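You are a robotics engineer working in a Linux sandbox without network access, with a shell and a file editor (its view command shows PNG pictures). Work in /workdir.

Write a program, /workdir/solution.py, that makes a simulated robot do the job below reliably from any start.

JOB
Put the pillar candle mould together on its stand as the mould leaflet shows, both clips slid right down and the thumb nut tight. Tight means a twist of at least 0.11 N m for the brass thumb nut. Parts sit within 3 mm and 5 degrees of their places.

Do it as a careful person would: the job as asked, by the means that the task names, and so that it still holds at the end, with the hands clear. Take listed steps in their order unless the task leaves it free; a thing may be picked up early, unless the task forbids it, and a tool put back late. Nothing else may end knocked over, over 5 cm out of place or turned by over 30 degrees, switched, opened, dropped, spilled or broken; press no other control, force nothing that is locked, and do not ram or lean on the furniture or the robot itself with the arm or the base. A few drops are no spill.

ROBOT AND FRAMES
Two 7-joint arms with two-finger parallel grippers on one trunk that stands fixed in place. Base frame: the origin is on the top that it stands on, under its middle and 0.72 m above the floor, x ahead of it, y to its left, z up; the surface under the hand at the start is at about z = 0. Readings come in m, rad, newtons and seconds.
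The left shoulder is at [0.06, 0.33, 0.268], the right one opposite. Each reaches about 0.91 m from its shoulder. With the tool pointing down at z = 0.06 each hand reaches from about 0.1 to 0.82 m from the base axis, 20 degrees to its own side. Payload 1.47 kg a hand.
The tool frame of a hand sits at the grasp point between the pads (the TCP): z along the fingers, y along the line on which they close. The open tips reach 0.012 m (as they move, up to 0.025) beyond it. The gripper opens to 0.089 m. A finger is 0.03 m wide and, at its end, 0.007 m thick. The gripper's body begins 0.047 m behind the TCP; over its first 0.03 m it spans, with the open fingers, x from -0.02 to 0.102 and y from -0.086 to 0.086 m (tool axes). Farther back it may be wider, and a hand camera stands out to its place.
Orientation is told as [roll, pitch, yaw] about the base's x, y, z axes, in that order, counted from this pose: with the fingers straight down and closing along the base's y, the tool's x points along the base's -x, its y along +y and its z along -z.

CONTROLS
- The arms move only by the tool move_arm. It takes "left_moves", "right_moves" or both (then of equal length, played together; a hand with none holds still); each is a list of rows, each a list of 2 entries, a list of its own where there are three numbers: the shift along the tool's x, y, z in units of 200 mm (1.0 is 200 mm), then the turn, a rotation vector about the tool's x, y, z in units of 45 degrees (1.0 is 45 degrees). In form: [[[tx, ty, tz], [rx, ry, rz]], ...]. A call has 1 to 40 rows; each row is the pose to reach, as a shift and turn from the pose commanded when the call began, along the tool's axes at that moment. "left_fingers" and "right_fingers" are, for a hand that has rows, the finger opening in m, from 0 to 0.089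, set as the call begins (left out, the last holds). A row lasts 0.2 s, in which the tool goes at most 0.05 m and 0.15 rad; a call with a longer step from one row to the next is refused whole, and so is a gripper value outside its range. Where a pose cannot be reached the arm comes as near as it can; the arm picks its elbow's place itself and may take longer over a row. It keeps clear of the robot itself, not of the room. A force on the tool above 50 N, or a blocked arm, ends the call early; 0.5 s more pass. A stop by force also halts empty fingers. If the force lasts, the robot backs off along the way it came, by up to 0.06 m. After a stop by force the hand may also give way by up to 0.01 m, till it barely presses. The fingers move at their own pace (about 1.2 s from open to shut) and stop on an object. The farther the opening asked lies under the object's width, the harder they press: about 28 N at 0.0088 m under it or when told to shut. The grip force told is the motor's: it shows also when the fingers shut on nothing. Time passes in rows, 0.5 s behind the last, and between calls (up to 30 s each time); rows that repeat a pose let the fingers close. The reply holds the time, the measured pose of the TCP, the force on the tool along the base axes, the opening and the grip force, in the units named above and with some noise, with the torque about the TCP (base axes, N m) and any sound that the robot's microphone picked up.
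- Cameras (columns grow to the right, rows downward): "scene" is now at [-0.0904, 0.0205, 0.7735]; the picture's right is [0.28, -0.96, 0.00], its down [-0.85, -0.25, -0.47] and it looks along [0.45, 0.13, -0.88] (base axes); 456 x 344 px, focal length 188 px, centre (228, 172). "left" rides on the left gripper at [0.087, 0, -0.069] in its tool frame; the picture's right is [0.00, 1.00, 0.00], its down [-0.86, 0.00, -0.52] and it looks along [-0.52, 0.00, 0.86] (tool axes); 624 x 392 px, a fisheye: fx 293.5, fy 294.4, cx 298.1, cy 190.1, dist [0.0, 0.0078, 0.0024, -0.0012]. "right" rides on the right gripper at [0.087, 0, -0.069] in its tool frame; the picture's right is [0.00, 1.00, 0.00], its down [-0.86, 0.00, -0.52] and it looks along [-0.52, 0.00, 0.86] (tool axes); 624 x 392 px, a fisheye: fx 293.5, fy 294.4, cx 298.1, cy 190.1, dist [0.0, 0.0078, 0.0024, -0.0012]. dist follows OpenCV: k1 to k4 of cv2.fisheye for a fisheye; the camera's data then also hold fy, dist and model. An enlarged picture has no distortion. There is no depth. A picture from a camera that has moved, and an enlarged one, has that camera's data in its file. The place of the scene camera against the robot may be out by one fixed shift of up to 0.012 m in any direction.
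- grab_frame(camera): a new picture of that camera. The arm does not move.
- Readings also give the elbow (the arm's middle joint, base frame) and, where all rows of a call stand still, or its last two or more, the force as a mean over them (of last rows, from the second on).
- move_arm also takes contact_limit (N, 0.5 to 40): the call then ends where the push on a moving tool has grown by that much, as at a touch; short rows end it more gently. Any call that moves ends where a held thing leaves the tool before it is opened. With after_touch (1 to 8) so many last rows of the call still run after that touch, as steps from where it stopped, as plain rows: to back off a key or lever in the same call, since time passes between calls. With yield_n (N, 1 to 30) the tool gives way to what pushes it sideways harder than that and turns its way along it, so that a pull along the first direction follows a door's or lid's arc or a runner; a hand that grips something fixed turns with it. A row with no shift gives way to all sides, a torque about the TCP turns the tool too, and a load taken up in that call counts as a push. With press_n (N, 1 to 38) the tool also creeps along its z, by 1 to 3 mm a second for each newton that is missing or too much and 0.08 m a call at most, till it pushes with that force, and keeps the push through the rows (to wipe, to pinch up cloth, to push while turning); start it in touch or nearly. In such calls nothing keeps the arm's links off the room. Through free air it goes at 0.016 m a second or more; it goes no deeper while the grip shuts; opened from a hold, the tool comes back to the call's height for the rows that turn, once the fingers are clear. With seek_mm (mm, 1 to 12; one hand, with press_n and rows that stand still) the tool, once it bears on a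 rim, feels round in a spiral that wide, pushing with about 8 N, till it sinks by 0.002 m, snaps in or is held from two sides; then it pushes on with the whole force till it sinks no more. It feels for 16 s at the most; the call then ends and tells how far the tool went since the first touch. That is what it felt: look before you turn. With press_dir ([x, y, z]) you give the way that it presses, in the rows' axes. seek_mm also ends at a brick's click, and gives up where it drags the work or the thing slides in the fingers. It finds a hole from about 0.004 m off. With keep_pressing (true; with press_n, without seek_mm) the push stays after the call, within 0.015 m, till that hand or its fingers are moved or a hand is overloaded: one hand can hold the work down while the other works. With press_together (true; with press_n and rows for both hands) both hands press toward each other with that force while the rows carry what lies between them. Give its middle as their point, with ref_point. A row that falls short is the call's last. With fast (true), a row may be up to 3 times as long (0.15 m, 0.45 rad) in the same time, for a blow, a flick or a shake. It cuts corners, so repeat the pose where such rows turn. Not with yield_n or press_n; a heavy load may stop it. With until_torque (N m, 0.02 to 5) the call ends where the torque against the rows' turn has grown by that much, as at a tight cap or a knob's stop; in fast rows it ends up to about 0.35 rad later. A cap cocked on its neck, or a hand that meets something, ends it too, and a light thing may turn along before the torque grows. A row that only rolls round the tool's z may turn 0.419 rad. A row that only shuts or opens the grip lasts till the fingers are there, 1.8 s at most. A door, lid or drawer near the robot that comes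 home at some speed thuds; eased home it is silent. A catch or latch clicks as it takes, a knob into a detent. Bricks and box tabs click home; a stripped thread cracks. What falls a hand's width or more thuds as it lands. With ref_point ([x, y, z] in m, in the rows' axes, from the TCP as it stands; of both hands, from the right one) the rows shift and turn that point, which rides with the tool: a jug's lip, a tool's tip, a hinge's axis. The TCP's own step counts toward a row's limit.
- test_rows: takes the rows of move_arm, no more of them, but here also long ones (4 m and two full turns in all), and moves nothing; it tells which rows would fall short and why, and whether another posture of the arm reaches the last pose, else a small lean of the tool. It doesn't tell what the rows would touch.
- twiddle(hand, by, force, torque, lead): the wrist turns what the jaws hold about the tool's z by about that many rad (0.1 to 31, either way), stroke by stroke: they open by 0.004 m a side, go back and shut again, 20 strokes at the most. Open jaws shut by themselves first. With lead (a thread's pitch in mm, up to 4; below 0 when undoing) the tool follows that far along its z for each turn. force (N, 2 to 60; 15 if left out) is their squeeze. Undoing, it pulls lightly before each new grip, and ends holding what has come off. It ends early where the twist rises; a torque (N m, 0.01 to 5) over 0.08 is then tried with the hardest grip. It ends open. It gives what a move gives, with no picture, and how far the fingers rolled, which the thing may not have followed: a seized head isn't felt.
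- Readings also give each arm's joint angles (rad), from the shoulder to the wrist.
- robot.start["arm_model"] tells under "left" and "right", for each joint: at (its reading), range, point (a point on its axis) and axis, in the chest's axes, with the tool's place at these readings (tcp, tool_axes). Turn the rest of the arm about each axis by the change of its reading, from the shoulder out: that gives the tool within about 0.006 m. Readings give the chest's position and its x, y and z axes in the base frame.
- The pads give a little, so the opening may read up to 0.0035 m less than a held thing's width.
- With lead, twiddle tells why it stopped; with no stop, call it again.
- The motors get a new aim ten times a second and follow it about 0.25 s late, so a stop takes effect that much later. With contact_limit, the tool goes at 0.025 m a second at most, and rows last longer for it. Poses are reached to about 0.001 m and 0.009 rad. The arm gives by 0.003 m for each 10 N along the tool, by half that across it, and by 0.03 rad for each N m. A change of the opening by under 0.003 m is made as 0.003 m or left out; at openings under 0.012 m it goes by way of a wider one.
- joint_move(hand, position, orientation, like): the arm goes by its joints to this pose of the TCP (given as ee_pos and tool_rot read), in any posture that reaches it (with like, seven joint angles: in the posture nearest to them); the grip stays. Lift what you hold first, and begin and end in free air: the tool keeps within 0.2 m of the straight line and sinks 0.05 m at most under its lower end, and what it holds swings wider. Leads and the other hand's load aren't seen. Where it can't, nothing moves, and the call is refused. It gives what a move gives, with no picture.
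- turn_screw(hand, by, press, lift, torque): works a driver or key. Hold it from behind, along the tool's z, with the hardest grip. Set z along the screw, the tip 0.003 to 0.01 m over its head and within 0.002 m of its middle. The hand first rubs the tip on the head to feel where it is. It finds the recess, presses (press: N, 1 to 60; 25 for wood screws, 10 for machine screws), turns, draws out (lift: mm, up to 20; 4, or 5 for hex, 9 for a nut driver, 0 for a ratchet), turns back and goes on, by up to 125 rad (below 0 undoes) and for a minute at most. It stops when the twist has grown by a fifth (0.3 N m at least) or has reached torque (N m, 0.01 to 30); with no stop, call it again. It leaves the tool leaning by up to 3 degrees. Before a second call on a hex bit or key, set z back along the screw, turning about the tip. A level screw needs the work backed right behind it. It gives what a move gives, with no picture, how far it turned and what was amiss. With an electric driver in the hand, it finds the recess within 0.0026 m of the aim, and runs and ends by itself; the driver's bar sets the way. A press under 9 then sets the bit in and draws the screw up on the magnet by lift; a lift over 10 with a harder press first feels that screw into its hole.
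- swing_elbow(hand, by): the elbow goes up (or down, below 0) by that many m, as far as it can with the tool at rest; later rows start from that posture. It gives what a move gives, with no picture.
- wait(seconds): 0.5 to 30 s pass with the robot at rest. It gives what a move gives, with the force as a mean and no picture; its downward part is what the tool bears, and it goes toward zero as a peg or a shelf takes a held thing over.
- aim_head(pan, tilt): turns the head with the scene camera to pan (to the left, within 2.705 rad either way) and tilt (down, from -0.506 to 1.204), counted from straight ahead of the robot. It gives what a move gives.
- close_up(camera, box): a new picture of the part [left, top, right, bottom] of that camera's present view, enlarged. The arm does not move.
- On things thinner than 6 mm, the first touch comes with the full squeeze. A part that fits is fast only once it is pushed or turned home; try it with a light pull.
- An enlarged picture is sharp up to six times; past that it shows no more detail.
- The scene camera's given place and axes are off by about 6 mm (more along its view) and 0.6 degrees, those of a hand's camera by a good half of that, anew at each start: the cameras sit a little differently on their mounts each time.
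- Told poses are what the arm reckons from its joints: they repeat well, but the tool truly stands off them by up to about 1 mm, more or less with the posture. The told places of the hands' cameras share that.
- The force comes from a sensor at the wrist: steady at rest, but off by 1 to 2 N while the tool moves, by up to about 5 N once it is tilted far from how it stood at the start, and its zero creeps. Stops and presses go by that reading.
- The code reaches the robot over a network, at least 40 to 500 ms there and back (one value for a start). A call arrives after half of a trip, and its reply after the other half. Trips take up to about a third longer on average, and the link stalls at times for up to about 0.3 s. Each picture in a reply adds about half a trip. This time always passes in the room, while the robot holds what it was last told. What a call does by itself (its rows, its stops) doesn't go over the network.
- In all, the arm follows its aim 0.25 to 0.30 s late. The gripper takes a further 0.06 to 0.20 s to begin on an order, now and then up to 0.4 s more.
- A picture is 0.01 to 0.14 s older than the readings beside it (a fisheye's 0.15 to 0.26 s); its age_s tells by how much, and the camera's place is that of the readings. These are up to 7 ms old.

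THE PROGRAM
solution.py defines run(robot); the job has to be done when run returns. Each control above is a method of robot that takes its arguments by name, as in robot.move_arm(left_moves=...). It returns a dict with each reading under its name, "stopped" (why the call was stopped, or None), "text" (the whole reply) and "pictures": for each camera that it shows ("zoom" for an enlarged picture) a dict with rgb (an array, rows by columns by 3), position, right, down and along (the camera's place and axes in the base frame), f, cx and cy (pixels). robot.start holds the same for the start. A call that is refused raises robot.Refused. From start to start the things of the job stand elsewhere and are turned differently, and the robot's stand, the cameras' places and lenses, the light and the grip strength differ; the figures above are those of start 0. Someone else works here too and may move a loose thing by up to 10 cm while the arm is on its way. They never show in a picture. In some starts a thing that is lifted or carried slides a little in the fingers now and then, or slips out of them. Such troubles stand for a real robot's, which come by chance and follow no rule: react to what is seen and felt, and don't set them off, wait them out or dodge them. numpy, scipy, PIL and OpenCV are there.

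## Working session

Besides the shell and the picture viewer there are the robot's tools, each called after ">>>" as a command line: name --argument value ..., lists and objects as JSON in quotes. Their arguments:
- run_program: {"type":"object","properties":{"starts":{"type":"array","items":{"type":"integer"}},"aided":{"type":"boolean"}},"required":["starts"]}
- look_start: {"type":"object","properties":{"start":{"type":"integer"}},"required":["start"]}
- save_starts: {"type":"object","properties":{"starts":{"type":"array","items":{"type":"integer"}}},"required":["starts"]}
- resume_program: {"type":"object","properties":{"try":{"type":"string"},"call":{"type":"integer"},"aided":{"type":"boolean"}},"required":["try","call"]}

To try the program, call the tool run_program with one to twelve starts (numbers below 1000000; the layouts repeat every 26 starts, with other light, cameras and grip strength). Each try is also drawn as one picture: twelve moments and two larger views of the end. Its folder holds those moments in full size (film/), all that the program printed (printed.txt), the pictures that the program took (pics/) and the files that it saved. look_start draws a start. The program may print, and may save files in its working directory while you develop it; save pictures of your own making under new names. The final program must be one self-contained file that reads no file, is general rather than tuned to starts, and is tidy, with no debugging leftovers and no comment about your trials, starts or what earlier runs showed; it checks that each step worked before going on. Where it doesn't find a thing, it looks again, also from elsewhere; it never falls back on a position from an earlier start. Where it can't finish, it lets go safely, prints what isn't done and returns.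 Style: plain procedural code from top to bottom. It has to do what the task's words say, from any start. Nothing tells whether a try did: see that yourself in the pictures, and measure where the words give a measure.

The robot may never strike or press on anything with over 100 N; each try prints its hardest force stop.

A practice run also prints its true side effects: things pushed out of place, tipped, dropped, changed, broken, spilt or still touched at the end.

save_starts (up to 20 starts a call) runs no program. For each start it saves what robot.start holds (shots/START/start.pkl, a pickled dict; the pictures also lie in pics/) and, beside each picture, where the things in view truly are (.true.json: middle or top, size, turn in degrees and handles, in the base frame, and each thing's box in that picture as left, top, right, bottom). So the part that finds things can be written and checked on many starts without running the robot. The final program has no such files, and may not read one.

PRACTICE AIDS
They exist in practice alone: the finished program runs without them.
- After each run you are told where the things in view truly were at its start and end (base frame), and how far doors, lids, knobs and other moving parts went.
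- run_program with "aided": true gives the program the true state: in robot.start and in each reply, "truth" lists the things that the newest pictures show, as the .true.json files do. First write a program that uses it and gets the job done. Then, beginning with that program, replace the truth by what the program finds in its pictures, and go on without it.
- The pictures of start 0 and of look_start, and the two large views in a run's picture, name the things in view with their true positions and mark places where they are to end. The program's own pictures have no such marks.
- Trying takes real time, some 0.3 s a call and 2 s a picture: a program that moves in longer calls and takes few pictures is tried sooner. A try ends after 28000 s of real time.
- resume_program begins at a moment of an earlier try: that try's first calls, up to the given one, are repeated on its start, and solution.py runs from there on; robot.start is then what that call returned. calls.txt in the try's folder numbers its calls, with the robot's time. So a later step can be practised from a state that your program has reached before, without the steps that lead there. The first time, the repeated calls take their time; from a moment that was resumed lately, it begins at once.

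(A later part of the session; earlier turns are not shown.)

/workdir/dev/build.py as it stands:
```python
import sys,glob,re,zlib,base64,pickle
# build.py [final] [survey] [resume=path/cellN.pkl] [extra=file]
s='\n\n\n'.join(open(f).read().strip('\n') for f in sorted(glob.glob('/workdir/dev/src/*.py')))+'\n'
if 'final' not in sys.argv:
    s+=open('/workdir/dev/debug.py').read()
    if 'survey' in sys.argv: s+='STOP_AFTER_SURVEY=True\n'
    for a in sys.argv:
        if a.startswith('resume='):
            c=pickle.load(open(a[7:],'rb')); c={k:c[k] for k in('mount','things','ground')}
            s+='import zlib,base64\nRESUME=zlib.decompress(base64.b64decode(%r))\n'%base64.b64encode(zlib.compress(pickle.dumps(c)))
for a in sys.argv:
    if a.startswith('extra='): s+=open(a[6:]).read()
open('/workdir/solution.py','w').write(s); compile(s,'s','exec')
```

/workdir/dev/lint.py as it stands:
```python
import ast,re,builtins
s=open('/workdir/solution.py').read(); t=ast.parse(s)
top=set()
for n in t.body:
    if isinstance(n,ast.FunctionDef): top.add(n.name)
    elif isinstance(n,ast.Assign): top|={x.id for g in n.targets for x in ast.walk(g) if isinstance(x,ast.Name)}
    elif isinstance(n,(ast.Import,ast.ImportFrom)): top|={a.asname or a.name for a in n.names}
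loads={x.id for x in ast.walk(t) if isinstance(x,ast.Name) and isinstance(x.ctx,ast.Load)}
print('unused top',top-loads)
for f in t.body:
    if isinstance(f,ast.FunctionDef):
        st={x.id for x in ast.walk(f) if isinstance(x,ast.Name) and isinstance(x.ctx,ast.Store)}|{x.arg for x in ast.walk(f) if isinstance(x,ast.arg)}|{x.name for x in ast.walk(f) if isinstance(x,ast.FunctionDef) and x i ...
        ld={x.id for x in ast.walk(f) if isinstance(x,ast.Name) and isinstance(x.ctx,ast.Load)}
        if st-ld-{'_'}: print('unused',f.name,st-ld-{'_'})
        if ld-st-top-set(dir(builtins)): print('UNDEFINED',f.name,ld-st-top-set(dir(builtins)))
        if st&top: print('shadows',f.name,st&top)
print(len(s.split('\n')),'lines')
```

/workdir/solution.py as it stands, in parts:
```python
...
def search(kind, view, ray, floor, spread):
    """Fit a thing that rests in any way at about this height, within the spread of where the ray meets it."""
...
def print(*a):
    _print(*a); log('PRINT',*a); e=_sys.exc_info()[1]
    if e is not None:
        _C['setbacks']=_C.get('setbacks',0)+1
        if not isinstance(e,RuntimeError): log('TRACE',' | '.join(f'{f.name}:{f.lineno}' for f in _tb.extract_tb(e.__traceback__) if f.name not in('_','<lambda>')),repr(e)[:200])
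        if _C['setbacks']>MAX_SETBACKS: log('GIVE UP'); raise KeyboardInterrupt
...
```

```bash
cd /workdir && python3 dev/build.py final && python3 dev/lint.py; cp solution.py dev/final_v3.py; md5sum solution.py; wc solution.py; awk 'length>120{print FILENAME": "FNR": "length}' solution.py
```

```text
unused top {'run'}
UNDEFINED tidy_up {'trouble'}
UNDEFINED run {'trouble'}
1853 lines
345e52a04452e1e9f163561db415f167  solution.py
 1852 11994 92045 solution.py
before run 034: calibrate_on_pads (0.45mm sd), both hands always used; clip back-to-front test
Run 034 (debug): 8/8 of 59,85,95,111,121,66,93,96; 111 clip ended 4 deg off (limit 5)
!! Run 034: 59 (call 167) and 111 (calls 59, 90): right forearm LEANT on something (50-71 N) -> not clean; only visible in log.txt (grep leant)
before run 036: WRIST_SWEEP in hand_fits/route, right_way_round (seal/collar/clip), no press at early clip release, light clip push (dev/src_before036 = old)
Run 036 (debug): 8/8 clean 59,111,137,147,163,80,119,122
seated angle 3.5; layout 15 look-again is systematic (4/4), fine. Run 037 debug: 1046,1048,1049,1053,1060,1063,1043,1059
Run 037: 8/8 clean. Run 038 debug: 1040,1044,1050,1051,1052,1045,1054,1061
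Run 038: 8/8 clean (1050: 2x did not get down; 1054 six slips)
added brushes() cost. Run 039 debug: 1050,1041,1056,1064,1065,1062,1058,1042
Run 039: 8/8 clean. Next: final build + >=10 new starts
FINAL build test starts (2 batches): [157623, 582448, 62903, 771794, 971978, 406846, 401422, 985966, 750698, 552036, 321280, 806635, 43625, 745715, 867444, 547047]
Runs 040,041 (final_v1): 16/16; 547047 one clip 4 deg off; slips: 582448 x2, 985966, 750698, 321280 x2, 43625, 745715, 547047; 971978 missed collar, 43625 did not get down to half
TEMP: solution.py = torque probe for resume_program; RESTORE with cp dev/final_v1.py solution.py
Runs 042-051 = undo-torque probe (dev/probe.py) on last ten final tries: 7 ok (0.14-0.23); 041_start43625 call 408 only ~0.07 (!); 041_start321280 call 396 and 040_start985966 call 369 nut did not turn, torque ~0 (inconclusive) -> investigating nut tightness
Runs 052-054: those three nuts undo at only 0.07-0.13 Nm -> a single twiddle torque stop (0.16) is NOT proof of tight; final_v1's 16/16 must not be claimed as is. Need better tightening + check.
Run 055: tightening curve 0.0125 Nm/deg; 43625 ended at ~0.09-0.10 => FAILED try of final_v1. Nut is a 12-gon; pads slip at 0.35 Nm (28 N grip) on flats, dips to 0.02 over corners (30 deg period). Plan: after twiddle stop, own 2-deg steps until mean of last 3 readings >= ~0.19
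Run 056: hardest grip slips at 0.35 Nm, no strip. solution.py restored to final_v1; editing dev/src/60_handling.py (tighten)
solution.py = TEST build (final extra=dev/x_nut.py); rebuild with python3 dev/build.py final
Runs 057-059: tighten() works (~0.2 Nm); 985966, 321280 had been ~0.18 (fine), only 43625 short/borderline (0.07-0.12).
v2 starts: debug [436286, 16205, 753265, 422821, 732821, 244918, 530674, 886378]; final batches [526444, 379017, 438869, 216410, 158002, 243169, 570640, 310811] [985753, 827353, 993501, 402728, 808499, 469246, 650130, 599125]
Run 060 (debug, tighten): 8/8; 16205 (layout 7) left clip 3 deg off again
FINAL v2 = dev/final_v2.py (916d66a5); test runs 061, 062
Run 061 (final v2): 8/8 by places, no stops/side effects. slips: 526444 x1 (+nut did not come up), 438869 x3 (+half did not come up, no grip found once), 216410 x1, 310811 x2; 379017 no grip found once; 158002 collar not between fingers. Torque probe still to do.
Run 062 (final v2): 7/8. FAILED 827353 (layout 7): seal stayed at z=.098 on rod, 'seal is no longer where it was'/'no seal was found' x8. slips: 985753, 993501, 469246, 599125 (+half slid too far). v2 total 15/16
Run 063 (debug, 827353 again): succeeded (runs aren't identical). Failed pics: runs/062_start827353/pics/112_zoom (seal in shade, faint inner edges)
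827353 cause (shown offline, dev/t_seal.py): NOT shade; first push overshot 16 mm, estimate clamped -> fit rejected (>15 mm); search had no floor for mid-rod. Fixed both (v3 in dev/src; v2 in dev/src_v2).
```

```bash
cd /workdir && python3 - <<'E'
import random,os,re
used={int(m.group(1)) for d in os.listdir('runs') for m in [re.search(r'start(\d+)',d)] if m}
r=random.SystemRandom()
out=[]
lay=list(range(26)); r.shuffle(lay)
for l in lay:
    while True:
        s=r.randrange(1000,999999)
        if s%26==l and s not in used: break
    out.append(s)
print(out); print([s%26 for s in out])
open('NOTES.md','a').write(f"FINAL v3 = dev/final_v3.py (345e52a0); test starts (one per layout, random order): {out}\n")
E
grep -n "truth\|open(\|pickle\|debug" solution.py | head
```

```text
[301552, 156575, 184679, 567261, 585980, 998483, 938740, 199834, 626649, 642292, 326859, 610313, 61194, 239532, 262633, 993763, 292552, 736939, 69689, 143214, 311762, 902901, 472298, 442886, 416350, 171819]
[4, 3, 1, 19, 18, 5, 10, 24, 23, 14, 13, 15, 16, 20, 7, 17, 0, 21, 9, 6, 22, 25, 8, 2, 12, 11]
```

>>> run_program --starts '[301552,156575,184679,567261,585980,998483,938740,199834]'

```text
start 301552: the program ran to its end; ended at 765 s after 333 calls; force stops 0; side effects: none; picture: runs/065_start301552/film.png
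truly, at the start (base frame, m): red rubber seal middle [0.376, 0.163, 0.012], turned -36.0 degrees; mould half middle [0.278, 0.266, 0.046], turned 34.0 degrees; blue mould clip middle [0.35, -0.299, 0.041], turned -95.0 degrees; mould half middle [0.384, 0.273, 0.046], turned 47.0 degrees; blue mould clip middle [0.356, -0.235, 0.041], turned -95.0 degrees; yellow pouring collar middle [0.237, 0.167, 0.017], turned -129.0 degrees; centring bar middle [0.364, -0.384, 0.011], turned 75.0 degrees; brass thumb nut middle [0.218, -0.334, 0.012], turned -171.0 degrees; mould stand middle [0.285, -0.09, 0.066], turned -90.0 degrees; mould clip board middle [0.3, -0.295, 0.012], turned -95.0 degrees; mould leaflet middle [0.62, -0.364, 0.133], turned -93.0 degrees; mould shell board middle [0.323, 0.254, 0.003], turned -85.0 degrees
truly, at the end (base frame, m): red rubber seal middle [0.285, -0.09, 0.02], turned -67.0 degrees; mould half middle [0.272, -0.09, 0.054], turned 91.0 degrees; blue mould clip middle [0.285, -0.052, 0.057], turned 89.0 degrees; mould half middle [0.299, -0.09, 0.054], turned -90.0 degrees; blue mould clip middle [0.286, -0.128, 0.057], turned -90.0 degrees; yellow pouring collar middle [0.285, -0.09, 0.099], turned -173.0 degrees; centring bar middle [0.285, -0.09, 0.117], turned 89.0 degrees; brass thumb nut middle [0.285, -0.09, 0.128], turned -165.0 degrees; sticky-footed wick middle [0.25, 0.451, 0.037], turned 0.0 degrees; drilled craft stick middle [0.37, 0.448, 0.015], turned -90.0 degrees; sticky-footed wick middle [0.25, 0.497, 0.037], turned 0.0 degrees; drilled craft stick middle [0.37, 0.496, 0.015], turned -90.0 degrees; sticky-footed wick middle [0.25, 0.543, 0.037], turned 0.0 degrees; drilled craft stick middle [0.37, 0.544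, 0.015], turned -90.0 degrees; stick board middle [0.37, 0.52, 0.007], turned -90.0 degrees; wick plate middle [0.25, 0.52, 0.002], turned -90.0 degrees
The mould is assembled and the nut is tight.

start 156575: the program ran to its end; ended at 752 s after 317 calls; force stops 0; side effects: none; picture: runs/065_start156575/film.png
truly, at the start (base frame, m): red rubber seal middle [0.321, 0.21, 0.012], turned -172.0 degrees; mould half middle [0.219, 0.358, 0.046], turned -92.0 degrees; blue mould clip middle [0.305, -0.276, 0.041], turned -100.0 degrees; mould half middle [0.293, 0.373, 0.046], turned 59.0 degrees; blue mould clip middle [0.316, -0.212, 0.041], turned -100.0 degrees; yellow pouring collar middle [0.171, 0.211, 0.016], turned -16.0 degrees; centring bar middle [0.303, -0.354, 0.011], turned -172.0 degrees; brass thumb nut middle [0.164, -0.341, 0.012], turned 159.0 degrees; mould leaflet middle [0.543, -0.354, 0.133], turned -89.0 degrees; mould stand middle [0.235, -0.04, 0.066], turned -90.0 degrees; mould clip board middle [0.255, -0.268, 0.012], turned -100.0 degrees
truly, at the end (base frame, m): red rubber seal middle [0.235, -0.04, 0.02], turned 153.0 degrees; mould half middle [0.249, -0.04, 0.054], turned -90.0 degrees; blue mould clip middle [0.236, -0.001, 0.057], turned 90.0 degrees; mould half middle [0.222, -0.04, 0.054], turned 90.0 degrees; blue mould clip middle [0.235, -0.078, 0.057], turned -90.0 degrees; yellow pouring collar middle [0.235, -0.04, 0.099], turned -86.0 degrees; centring bar middle [0.235, -0.04, 0.117], turned -90.0 degrees; brass thumb nut middle [0.235, -0.04, 0.128], turned -159.0 degrees; drilled craft stick middle [0.32, 0.498, 0.015], turned -90.0 degrees; sticky-footed wick middle [0.2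, 0.501, 0.037], turned 0.0 degrees; drilled craft stick middle [0.32, 0.546, 0.015], turned -90.0 degrees; mould leaflet middle [0.543, -0.354, 0.133], turned -89.0 degrees; mould shell board middle [0.263, 0.308, 0.003], turned -92.0 degrees; sticky-footed wick middle [0.2, 0.547, 0.037], turned 0.0 degrees; stick board middle [0.32, 0.57, 0.007], turned -90.0 degrees; drilled craft stick middle [0.32, 0.594, 0.015], turned -90.0 degrees
The mould is assembled and the nut is tight.

start 184679: the program ran to its end; ended at 1470 s after 611 calls; force stops 0; side effects: none; picture: runs/065_start184679/film.png
truly, at the start (base frame, m): red rubber seal middle [0.251, 0.248, 0.012], turned 75.0 degrees; mould half middle [0.177, 0.417, 0.046], turned -140.0 degrees; blue mould clip middle [0.26, -0.2, 0.041], turned -90.0 degrees; mould half middle [0.245, 0.372, 0.046], turned -88.0 degrees; blue mould clip middle [0.26, -0.135, 0.041], turned -90.0 degrees; yellow pouring collar middle [0.137, 0.224, 0.017], turned 115.0 degrees; centring bar middle [0.179, -0.14, 0.011], turned 103.0 degrees; brass thumb nut middle [0.135, -0.259, 0.012], turned 176.0 degrees; mould leaflet middle [0.515, -0.227, 0.133], turned -88.0 degrees; mould clip board middle [0.21, -0.2, 0.012], turned -90.0 degrees; mould stand middle [0.185, 0.01, 0.066], turned -90.0 degrees; mould shell board middle [0.212, 0.323, 0.003], turned -88.0 degrees
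truly, at the end (base frame, m): red rubber seal middle [0.185, 0.01, 0.02], turned 11.0 degrees; mould half middle [0.171, 0.01, 0.054], turned 90.0 degrees; blue mould clip middle [0.185, 0.048, 0.057], turned 91.0 degrees; mould half middle [0.199, 0.01, 0.054], turned -91.0 degrees; blue mould clip middle [0.184, -0.028, 0.057], turned -88.0 degrees; yellow pouring collar middle [0.185, 0.01, 0.099], turned 89.0 degrees; centring bar middle [0.185, 0.01, 0.117], turned 89.0 degrees; brass thumb nut middle [0.185, 0.01, 0.128], turned 135.0 degrees; drilled craft stick middle [0.27, 0.548, 0.015], turned -90.0 degrees; mould shell board middle [0.212, 0.323, 0.003], turned -88.0 degrees; drilled craft stick middle [0.27, 0.596, 0.015], turned -90.0 degrees; mould leaflet middle [0.515, -0.227, 0.133], turned -88.0 degrees; sticky-footed wick middle [0.15, 0.551, 0.037], turned 0.0 degrees; stick board middle [0.27, 0.62, 0.007], turned -90.0 degrees; drilled craft stick middle [0.27, 0.644, 0.015], turned -90.0 degrees; sticky-footed wick middle [0.15, 0.597, 0.037], turned 0.0 degrees
Setback: the half has slid too far.
Setback: a part slipped out of the fingers on the way.
Setback: the clip is no longer where it was.
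Setback: a part slipped out of the fingers on the way.
Setback: the clip is not between the fingers.
Setback: a part slipped out of the fingers on the way.
The mould is assembled and the nut is tight.

start 567261: the program ran to its end; ended at 1119 s after 509 calls; force stops 0; side effects: none; picture: runs/065_start567261/film.png
truly, at the start (base frame, m): red rubber seal middle [0.335, 0.217, 0.012], turned 21.0 degrees; mould half middle [0.19, 0.373, 0.046], turned 166.0 degrees; blue mould clip middle [0.303, -0.247, 0.041], turned -92.0 degrees; mould half middle [0.312, 0.353, 0.046], turned 98.0 degrees; blue mould clip middle [0.305, -0.182, 0.041], turned -92.0 degrees; yellow pouring collar middle [0.222, 0.266, 0.019], turned -178.0 degrees; centring bar middle [0.187, -0.242, 0.011], turned -12.0 degrees; brass thumb nut middle [0.175, -0.351, 0.011], turned -74.0 degrees; mould leaflet middle [0.524, -0.317, 0.133], turned -77.0 degrees; mould clip board middle [0.253, -0.245, 0.012], turned -92.0 degrees; mould stand middle [0.235, -0.04, 0.066], turned -90.0 degrees
truly, at the end (base frame, m): red rubber seal middle [0.235, -0.04, 0.02], turned -13.0 degrees; mould half middle [0.249, -0.04, 0.054], turned -90.0 degrees; blue mould clip middle [0.235, -0.001, 0.057], turned 90.0 degrees; mould half middle [0.221, -0.04, 0.054], turned 89.0 degrees; blue mould clip middle [0.235, -0.078, 0.057], turned -90.0 degrees; yellow pouring collar middle [0.235, -0.04, 0.099], turned 101.0 degrees; centring bar middle [0.235, -0.04, 0.117], turned 90.0 degrees; brass thumb nut middle [0.235, -0.04, 0.128], turned -51.0 degrees; drilled craft stick middle [0.32, 0.498, 0.015], turned -90.0 degrees; mould leaflet middle [0.524, -0.317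, 0.133], turned -77.0 degrees; sticky-footed wick middle [0.2, 0.501, 0.037], turned 0.0 degrees; drilled craft stick middle [0.32, 0.546, 0.015], turned -90.0 degrees; sticky-footed wick middle [0.2, 0.547, 0.037], turned 0.0 degrees; mould shell board middle [0.262, 0.298, 0.003], turned -86.0 degrees; stick board middle [0.32, 0.57, 0.007], turned -90.0 degrees; drilled craft stick middle [0.32, 0.594, 0.015], turned -90.0 degrees
Setback: a part slipped out of the fingers on the way.
Setback: a part slipped out of the fingers on the way.
Setback: a part slipped out of the fingers on the way.
The mould is assembled and the nut is tight.

start 585980: the program ran to its end; ended at 846 s after 366 calls; force stops 0; side effects: none; picture: runs/065_start585980/film.png
truly, at the start (base frame, m): red rubber seal middle [0.357, 0.165, 0.012], turned -153.0 degrees; mould half middle [0.217, 0.3, 0.046], turned -155.0 degrees; blue mould clip middle [0.31, -0.3, 0.041], turned -90.0 degrees; mould half middle [0.329, 0.209, 0.027], turned -12.0 degrees; blue mould clip middle [0.31, -0.235, 0.041], turned -90.0 degrees; yellow pouring collar middle [0.226, 0.21, 0.019], turned -96.0 degrees; centring bar middle [0.289, -0.366, 0.011], turned 107.0 degrees; brass thumb nut middle [0.203, -0.419, 0.006], turned 50.0 degrees; mould leaflet middle [0.532, -0.33, 0.133], turned -82.0 degrees; mould stand middle [0.235, -0.09, 0.066], turned -90.0 degrees; mould clip board middle [0.26, -0.3, 0.012], turned -90.0 degrees; mould shell board middle [0.273, 0.211, 0.003], turned -96.0 degrees
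truly, at the end (base frame, m): red rubber seal middle [0.235, -0.09, 0.02], turned 149.0 degrees; mould half middle [0.249, -0.09, 0.054], turned -90.0 degrees; blue mould clip middle [0.236, -0.052, 0.057], turned 90.0 degrees; mould half middle [0.221, -0.09, 0.054], turned 90.0 degrees; blue mould clip middle [0.235, -0.129, 0.057], turned -91.0 degrees; yellow pouring collar middle [0.235, -0.089, 0.099], turned -142.0 degrees; centring bar middle [0.235, -0.09, 0.117], turned -90.0 degrees; brass thumb nut middle [0.235, -0.09, 0.128], turned 166.0 degrees; drilled craft stick middle [0.32, 0.448, 0.015], turned -90.0 degrees; drilled craft stick middle [0.32, 0.496, 0.015], turned -90.0 degrees; sticky-footed wick middle [0.2, 0.451, 0.037], turned 0.0 degrees; sticky-footed wick middle [0.2, 0.497, 0.037], turned 0.0 degrees; drilled craft stick middle [0.32, 0.544, 0.015], turned -90.0 degrees; mould leaflet middle [0.532, -0.33, 0.133], turned -82.0 degrees; stick board middle [0.32, 0.52, 0.007], turned -90.0 degrees; sticky-footed wick middle [0.2, 0.543, 0.037], turned 0.0 degrees
The mould is assembled and the nut is tight.

start 998483: the program ran to its end; ended at 863 s after 375 calls; force stops 0; side effects: none; picture: runs/065_start998483/film.png
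truly, at the start (base frame, m): red rubber seal middle [0.309, 0.228, 0.012], turned 69.0 degrees; mould half middle [0.272, 0.294, 0.046], turned -174.0 degrees; blue mould clip middle [0.36, -0.314, 0.041], turned -89.0 degrees; mould half middle [0.428, 0.247, 0.014], turned 97.0 degrees; blue mould clip middle [0.359, -0.249, 0.041], turned -89.0 degrees; yellow pouring collar middle [0.22, 0.228, 0.019], turned 7.0 degrees; centring bar middle [0.214, -0.374, 0.009], turned -62.0 degrees; brass thumb nut middle [0.303, -0.402, 0.012], turned 27.0 degrees; mould stand middle [0.285, -0.09, 0.066], turned -90.0 degrees; mould leaflet middle [0.588, -0.389, 0.133], turned -86.0 degrees; mould clip board middle [0.31, -0.315, 0.012], turned -89.0 degrees; mould shell board middle [0.294, 0.28, 0.003], turned -88.0 degrees
truly, at the end (base frame, m): red rubber seal middle [0.285, -0.09, 0.02], turned 28.0 degrees; mould half middle [0.299, -0.09, 0.054], turned -90.0 degrees; blue mould clip middle [0.285, -0.052, 0.057], turned 90.0 degrees; mould half middle [0.272, -0.09, 0.054], turned 90.0 degrees; blue mould clip middle [0.285, -0.128, 0.057], turned -90.0 degrees; yellow pouring collar middle [0.285, -0.091, 0.099], turned -34.0 degrees; centring bar middle [0.285, -0.09, 0.117], turned -90.0 degrees; brass thumb nut middle [0.285, -0.09, 0.128], turned 70.0 degrees; sticky-footed wick middle [0.25, 0.451, 0.037], turned 0.0 degrees; drilled craft stick middle [0.37, 0.448, 0.015], turned -90.0 degrees; sticky-footed wick middle [0.25, 0.497, 0.037], turned 0.0 degrees; drilled craft stick middle [0.37, 0.496, 0.015], turned -90.0 degrees; sticky-footed wick middle [0.25, 0.543, 0.037], turned 0.0 degrees; drilled craft stick middle [0.37, 0.544, 0.015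], turned -90.0 degrees; mould clip board middle [0.31, -0.314, 0.012], turned -89.0 degrees; stick board middle [0.37, 0.52, 0.007], turned -90.0 degrees
Setback: the fingers did not get down to the half.
The mould is assembled and the nut is tight.

start 938740: the program ran to its end; ended at 819 s after 332 calls; force stops 0; side effects: none; picture: runs/065_start938740/film.png
truly, at the start (base frame, m): red rubber seal middle [0.286, 0.195, 0.011], turned -9.0 degrees; mould half middle [0.191, 0.311, 0.045], turned 6.0 degrees; blue mould clip middle [0.306, -0.262, 0.041], turned -101.0 degrees; mould half middle [0.307, 0.328, 0.046], turned -23.0 degrees; blue mould clip middle [0.319, -0.198, 0.041], turned -101.0 degrees; yellow pouring collar middle [0.198, 0.229, 0.019], turned 69.0 degrees; centring bar middle [0.288, -0.338, 0.011], turned -132.0 degrees; brass thumb nut middle [0.242, -0.293, 0.012], turned -87.0 degrees; mould leaflet middle [0.533, -0.355, 0.133], turned -91.0 degrees; mould stand middle [0.235, -0.04, 0.066], turned -90.0 degrees; mould clip board middle [0.257, -0.252, 0.012], turned -101.0 degrees
truly, at the end (base frame, m): red rubber seal middle [0.235, -0.04, 0.02], turned 22.0 degrees; mould half middle [0.222, -0.04, 0.054], turned 91.0 degrees; blue mould clip middle [0.235, -0.003, 0.057], turned 90.0 degrees; mould half middle [0.249, -0.04, 0.054], turned -89.0 degrees; blue mould clip middle [0.236, -0.078, 0.057], turned -90.0 degrees; yellow pouring collar middle [0.236, -0.041, 0.099], turned 20.0 degrees; centring bar middle [0.235, -0.04, 0.117], turned -90.0 degrees; brass thumb nut middle [0.235, -0.04, 0.128], turned -50.0 degrees; drilled craft stick middle [0.32, 0.498, 0.015], turned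 -90.0 degrees; mould leaflet middle [0.533, -0.355, 0.133], turned -91.0 degrees; sticky-footed wick middle [0.2, 0.501, 0.037], turned 0.0 degrees; drilled craft stick middle [0.32, 0.546, 0.015], turned -90.0 degrees; mould shell board middle [0.274, 0.309, 0.003], turned -95.0 degrees; sticky-footed wick middle [0.2, 0.547, 0.037], turned 0.0 degrees; stick board middle [0.32, 0.57, 0.007], turned -90.0 degrees; drilled craft stick middle [0.32, 0.594, 0.015], turned -90.0 degrees
The mould is assembled and the nut is tight.

start 199834: the program ran to its end; ended at 903 s after 412 calls; force stops 0; side effects: none; picture: runs/065_start199834/film.png
truly, at the start (base frame, m): red rubber seal middle [0.332, 0.19, 0.012], turned 47.0 degrees; mould half middle [0.253, 0.381, 0.045], turned 101.0 degrees; blue mould clip middle [0.301, -0.271, 0.041], turned -90.0 degrees; mould half middle [0.307, 0.336, 0.046], turned 73.0 degrees; blue mould clip middle [0.3, -0.206, 0.041], turned -90.0 degrees; yellow pouring collar middle [0.2, 0.227, 0.019], turned -122.0 degrees; centring bar middle [0.31, -0.36, 0.011], turned -157.0 degrees; brass thumb nut middle [0.169, -0.316, 0.012], turned 176.0 degrees; mould leaflet middle [0.471, -0.323, 0.133], turned -88.0 degrees; mould stand middle [0.235, -0.04, 0.066], turned -90.0 degrees; mould clip board middle [0.251, -0.271, 0.012], turned -90.0 degrees; mould shell board middle [0.272, 0.273, 0.003], turned -93.0 degrees
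truly, at the end (base frame, m): red rubber seal middle [0.235, -0.04, 0.02], turned 16.0 degrees; mould half middle [0.249, -0.04, 0.054], turned -90.0 degrees; blue mould clip middle [0.235, -0.002, 0.057], turned 90.0 degrees; mould half middle [0.221, -0.04, 0.054], turned 90.0 degrees; blue mould clip middle [0.236, -0.079, 0.057], turned -90.0 degrees; yellow pouring collar middle [0.235, -0.041, 0.099], turned -117.0 degrees; centring bar middle [0.235, -0.04, 0.117], turned -90.0 degrees; brass thumb nut middle [0.235, -0.04, 0.128], turned -147.0 degrees; mould leaflet middle [0.471, -0.323, 0.133], turned -88.0 degrees; drilled craft stick middle [0.32, 0.498, 0.015], turned -90.0 degrees; sticky-footed wick middle [0.2, 0.501, 0.037], turned 0.0 degrees; drilled craft stick middle [0.32, 0.546, 0.015], turned -90.0 degrees; sticky-footed wick middle [0.2, 0.547, 0.037], turned 0.0 degrees; stick board middle [0.32, 0.57, 0.007], turned -90.0 degrees; drilled craft stick middle [0.32, 0.594, 0.015], turned -90.0 degrees; mould shell board middle [0.272, 0.273, 0.003], turned -93.0 degrees
Setback: a part slipped out of the fingers on the way.
The mould is assembled and the nut is tight.
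```

View /workdir/runs/065_start184679/film.png

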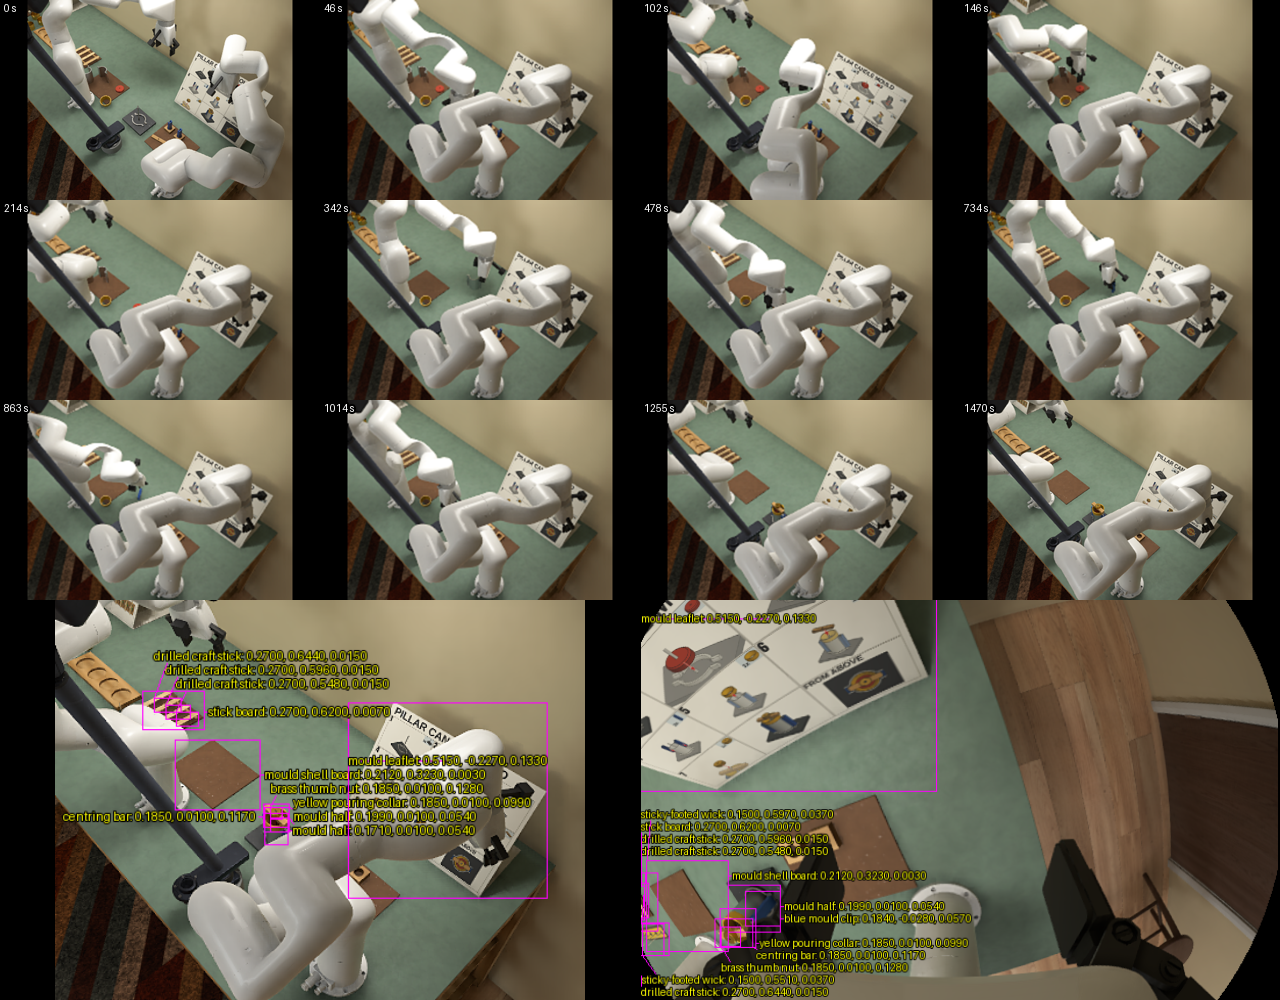

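```bash
cd /workdir; grep -il "leant\|Warning" runs/065_*/*.txt; ls runs/065_start184679; tail -12 runs/065_start184679/calls.txt | cut -c1-200
```

```text
calls.txt
film
film.png
pics
printed.txt
solution.py
600 1449.6 s move_arm
601 1450.7 s move_arm
602 1451.8 s move_arm
603 1453.0 s move_arm
604 1454.1 s move_arm
605 1456.3 s move_arm
606 1458.3 s move_arm
607 1460.4 s move_arm
608 1460.8 s close_up
609 1461.5 s close_up
610 1467.5 s move_arm
611 1470.3 s move_arm
```

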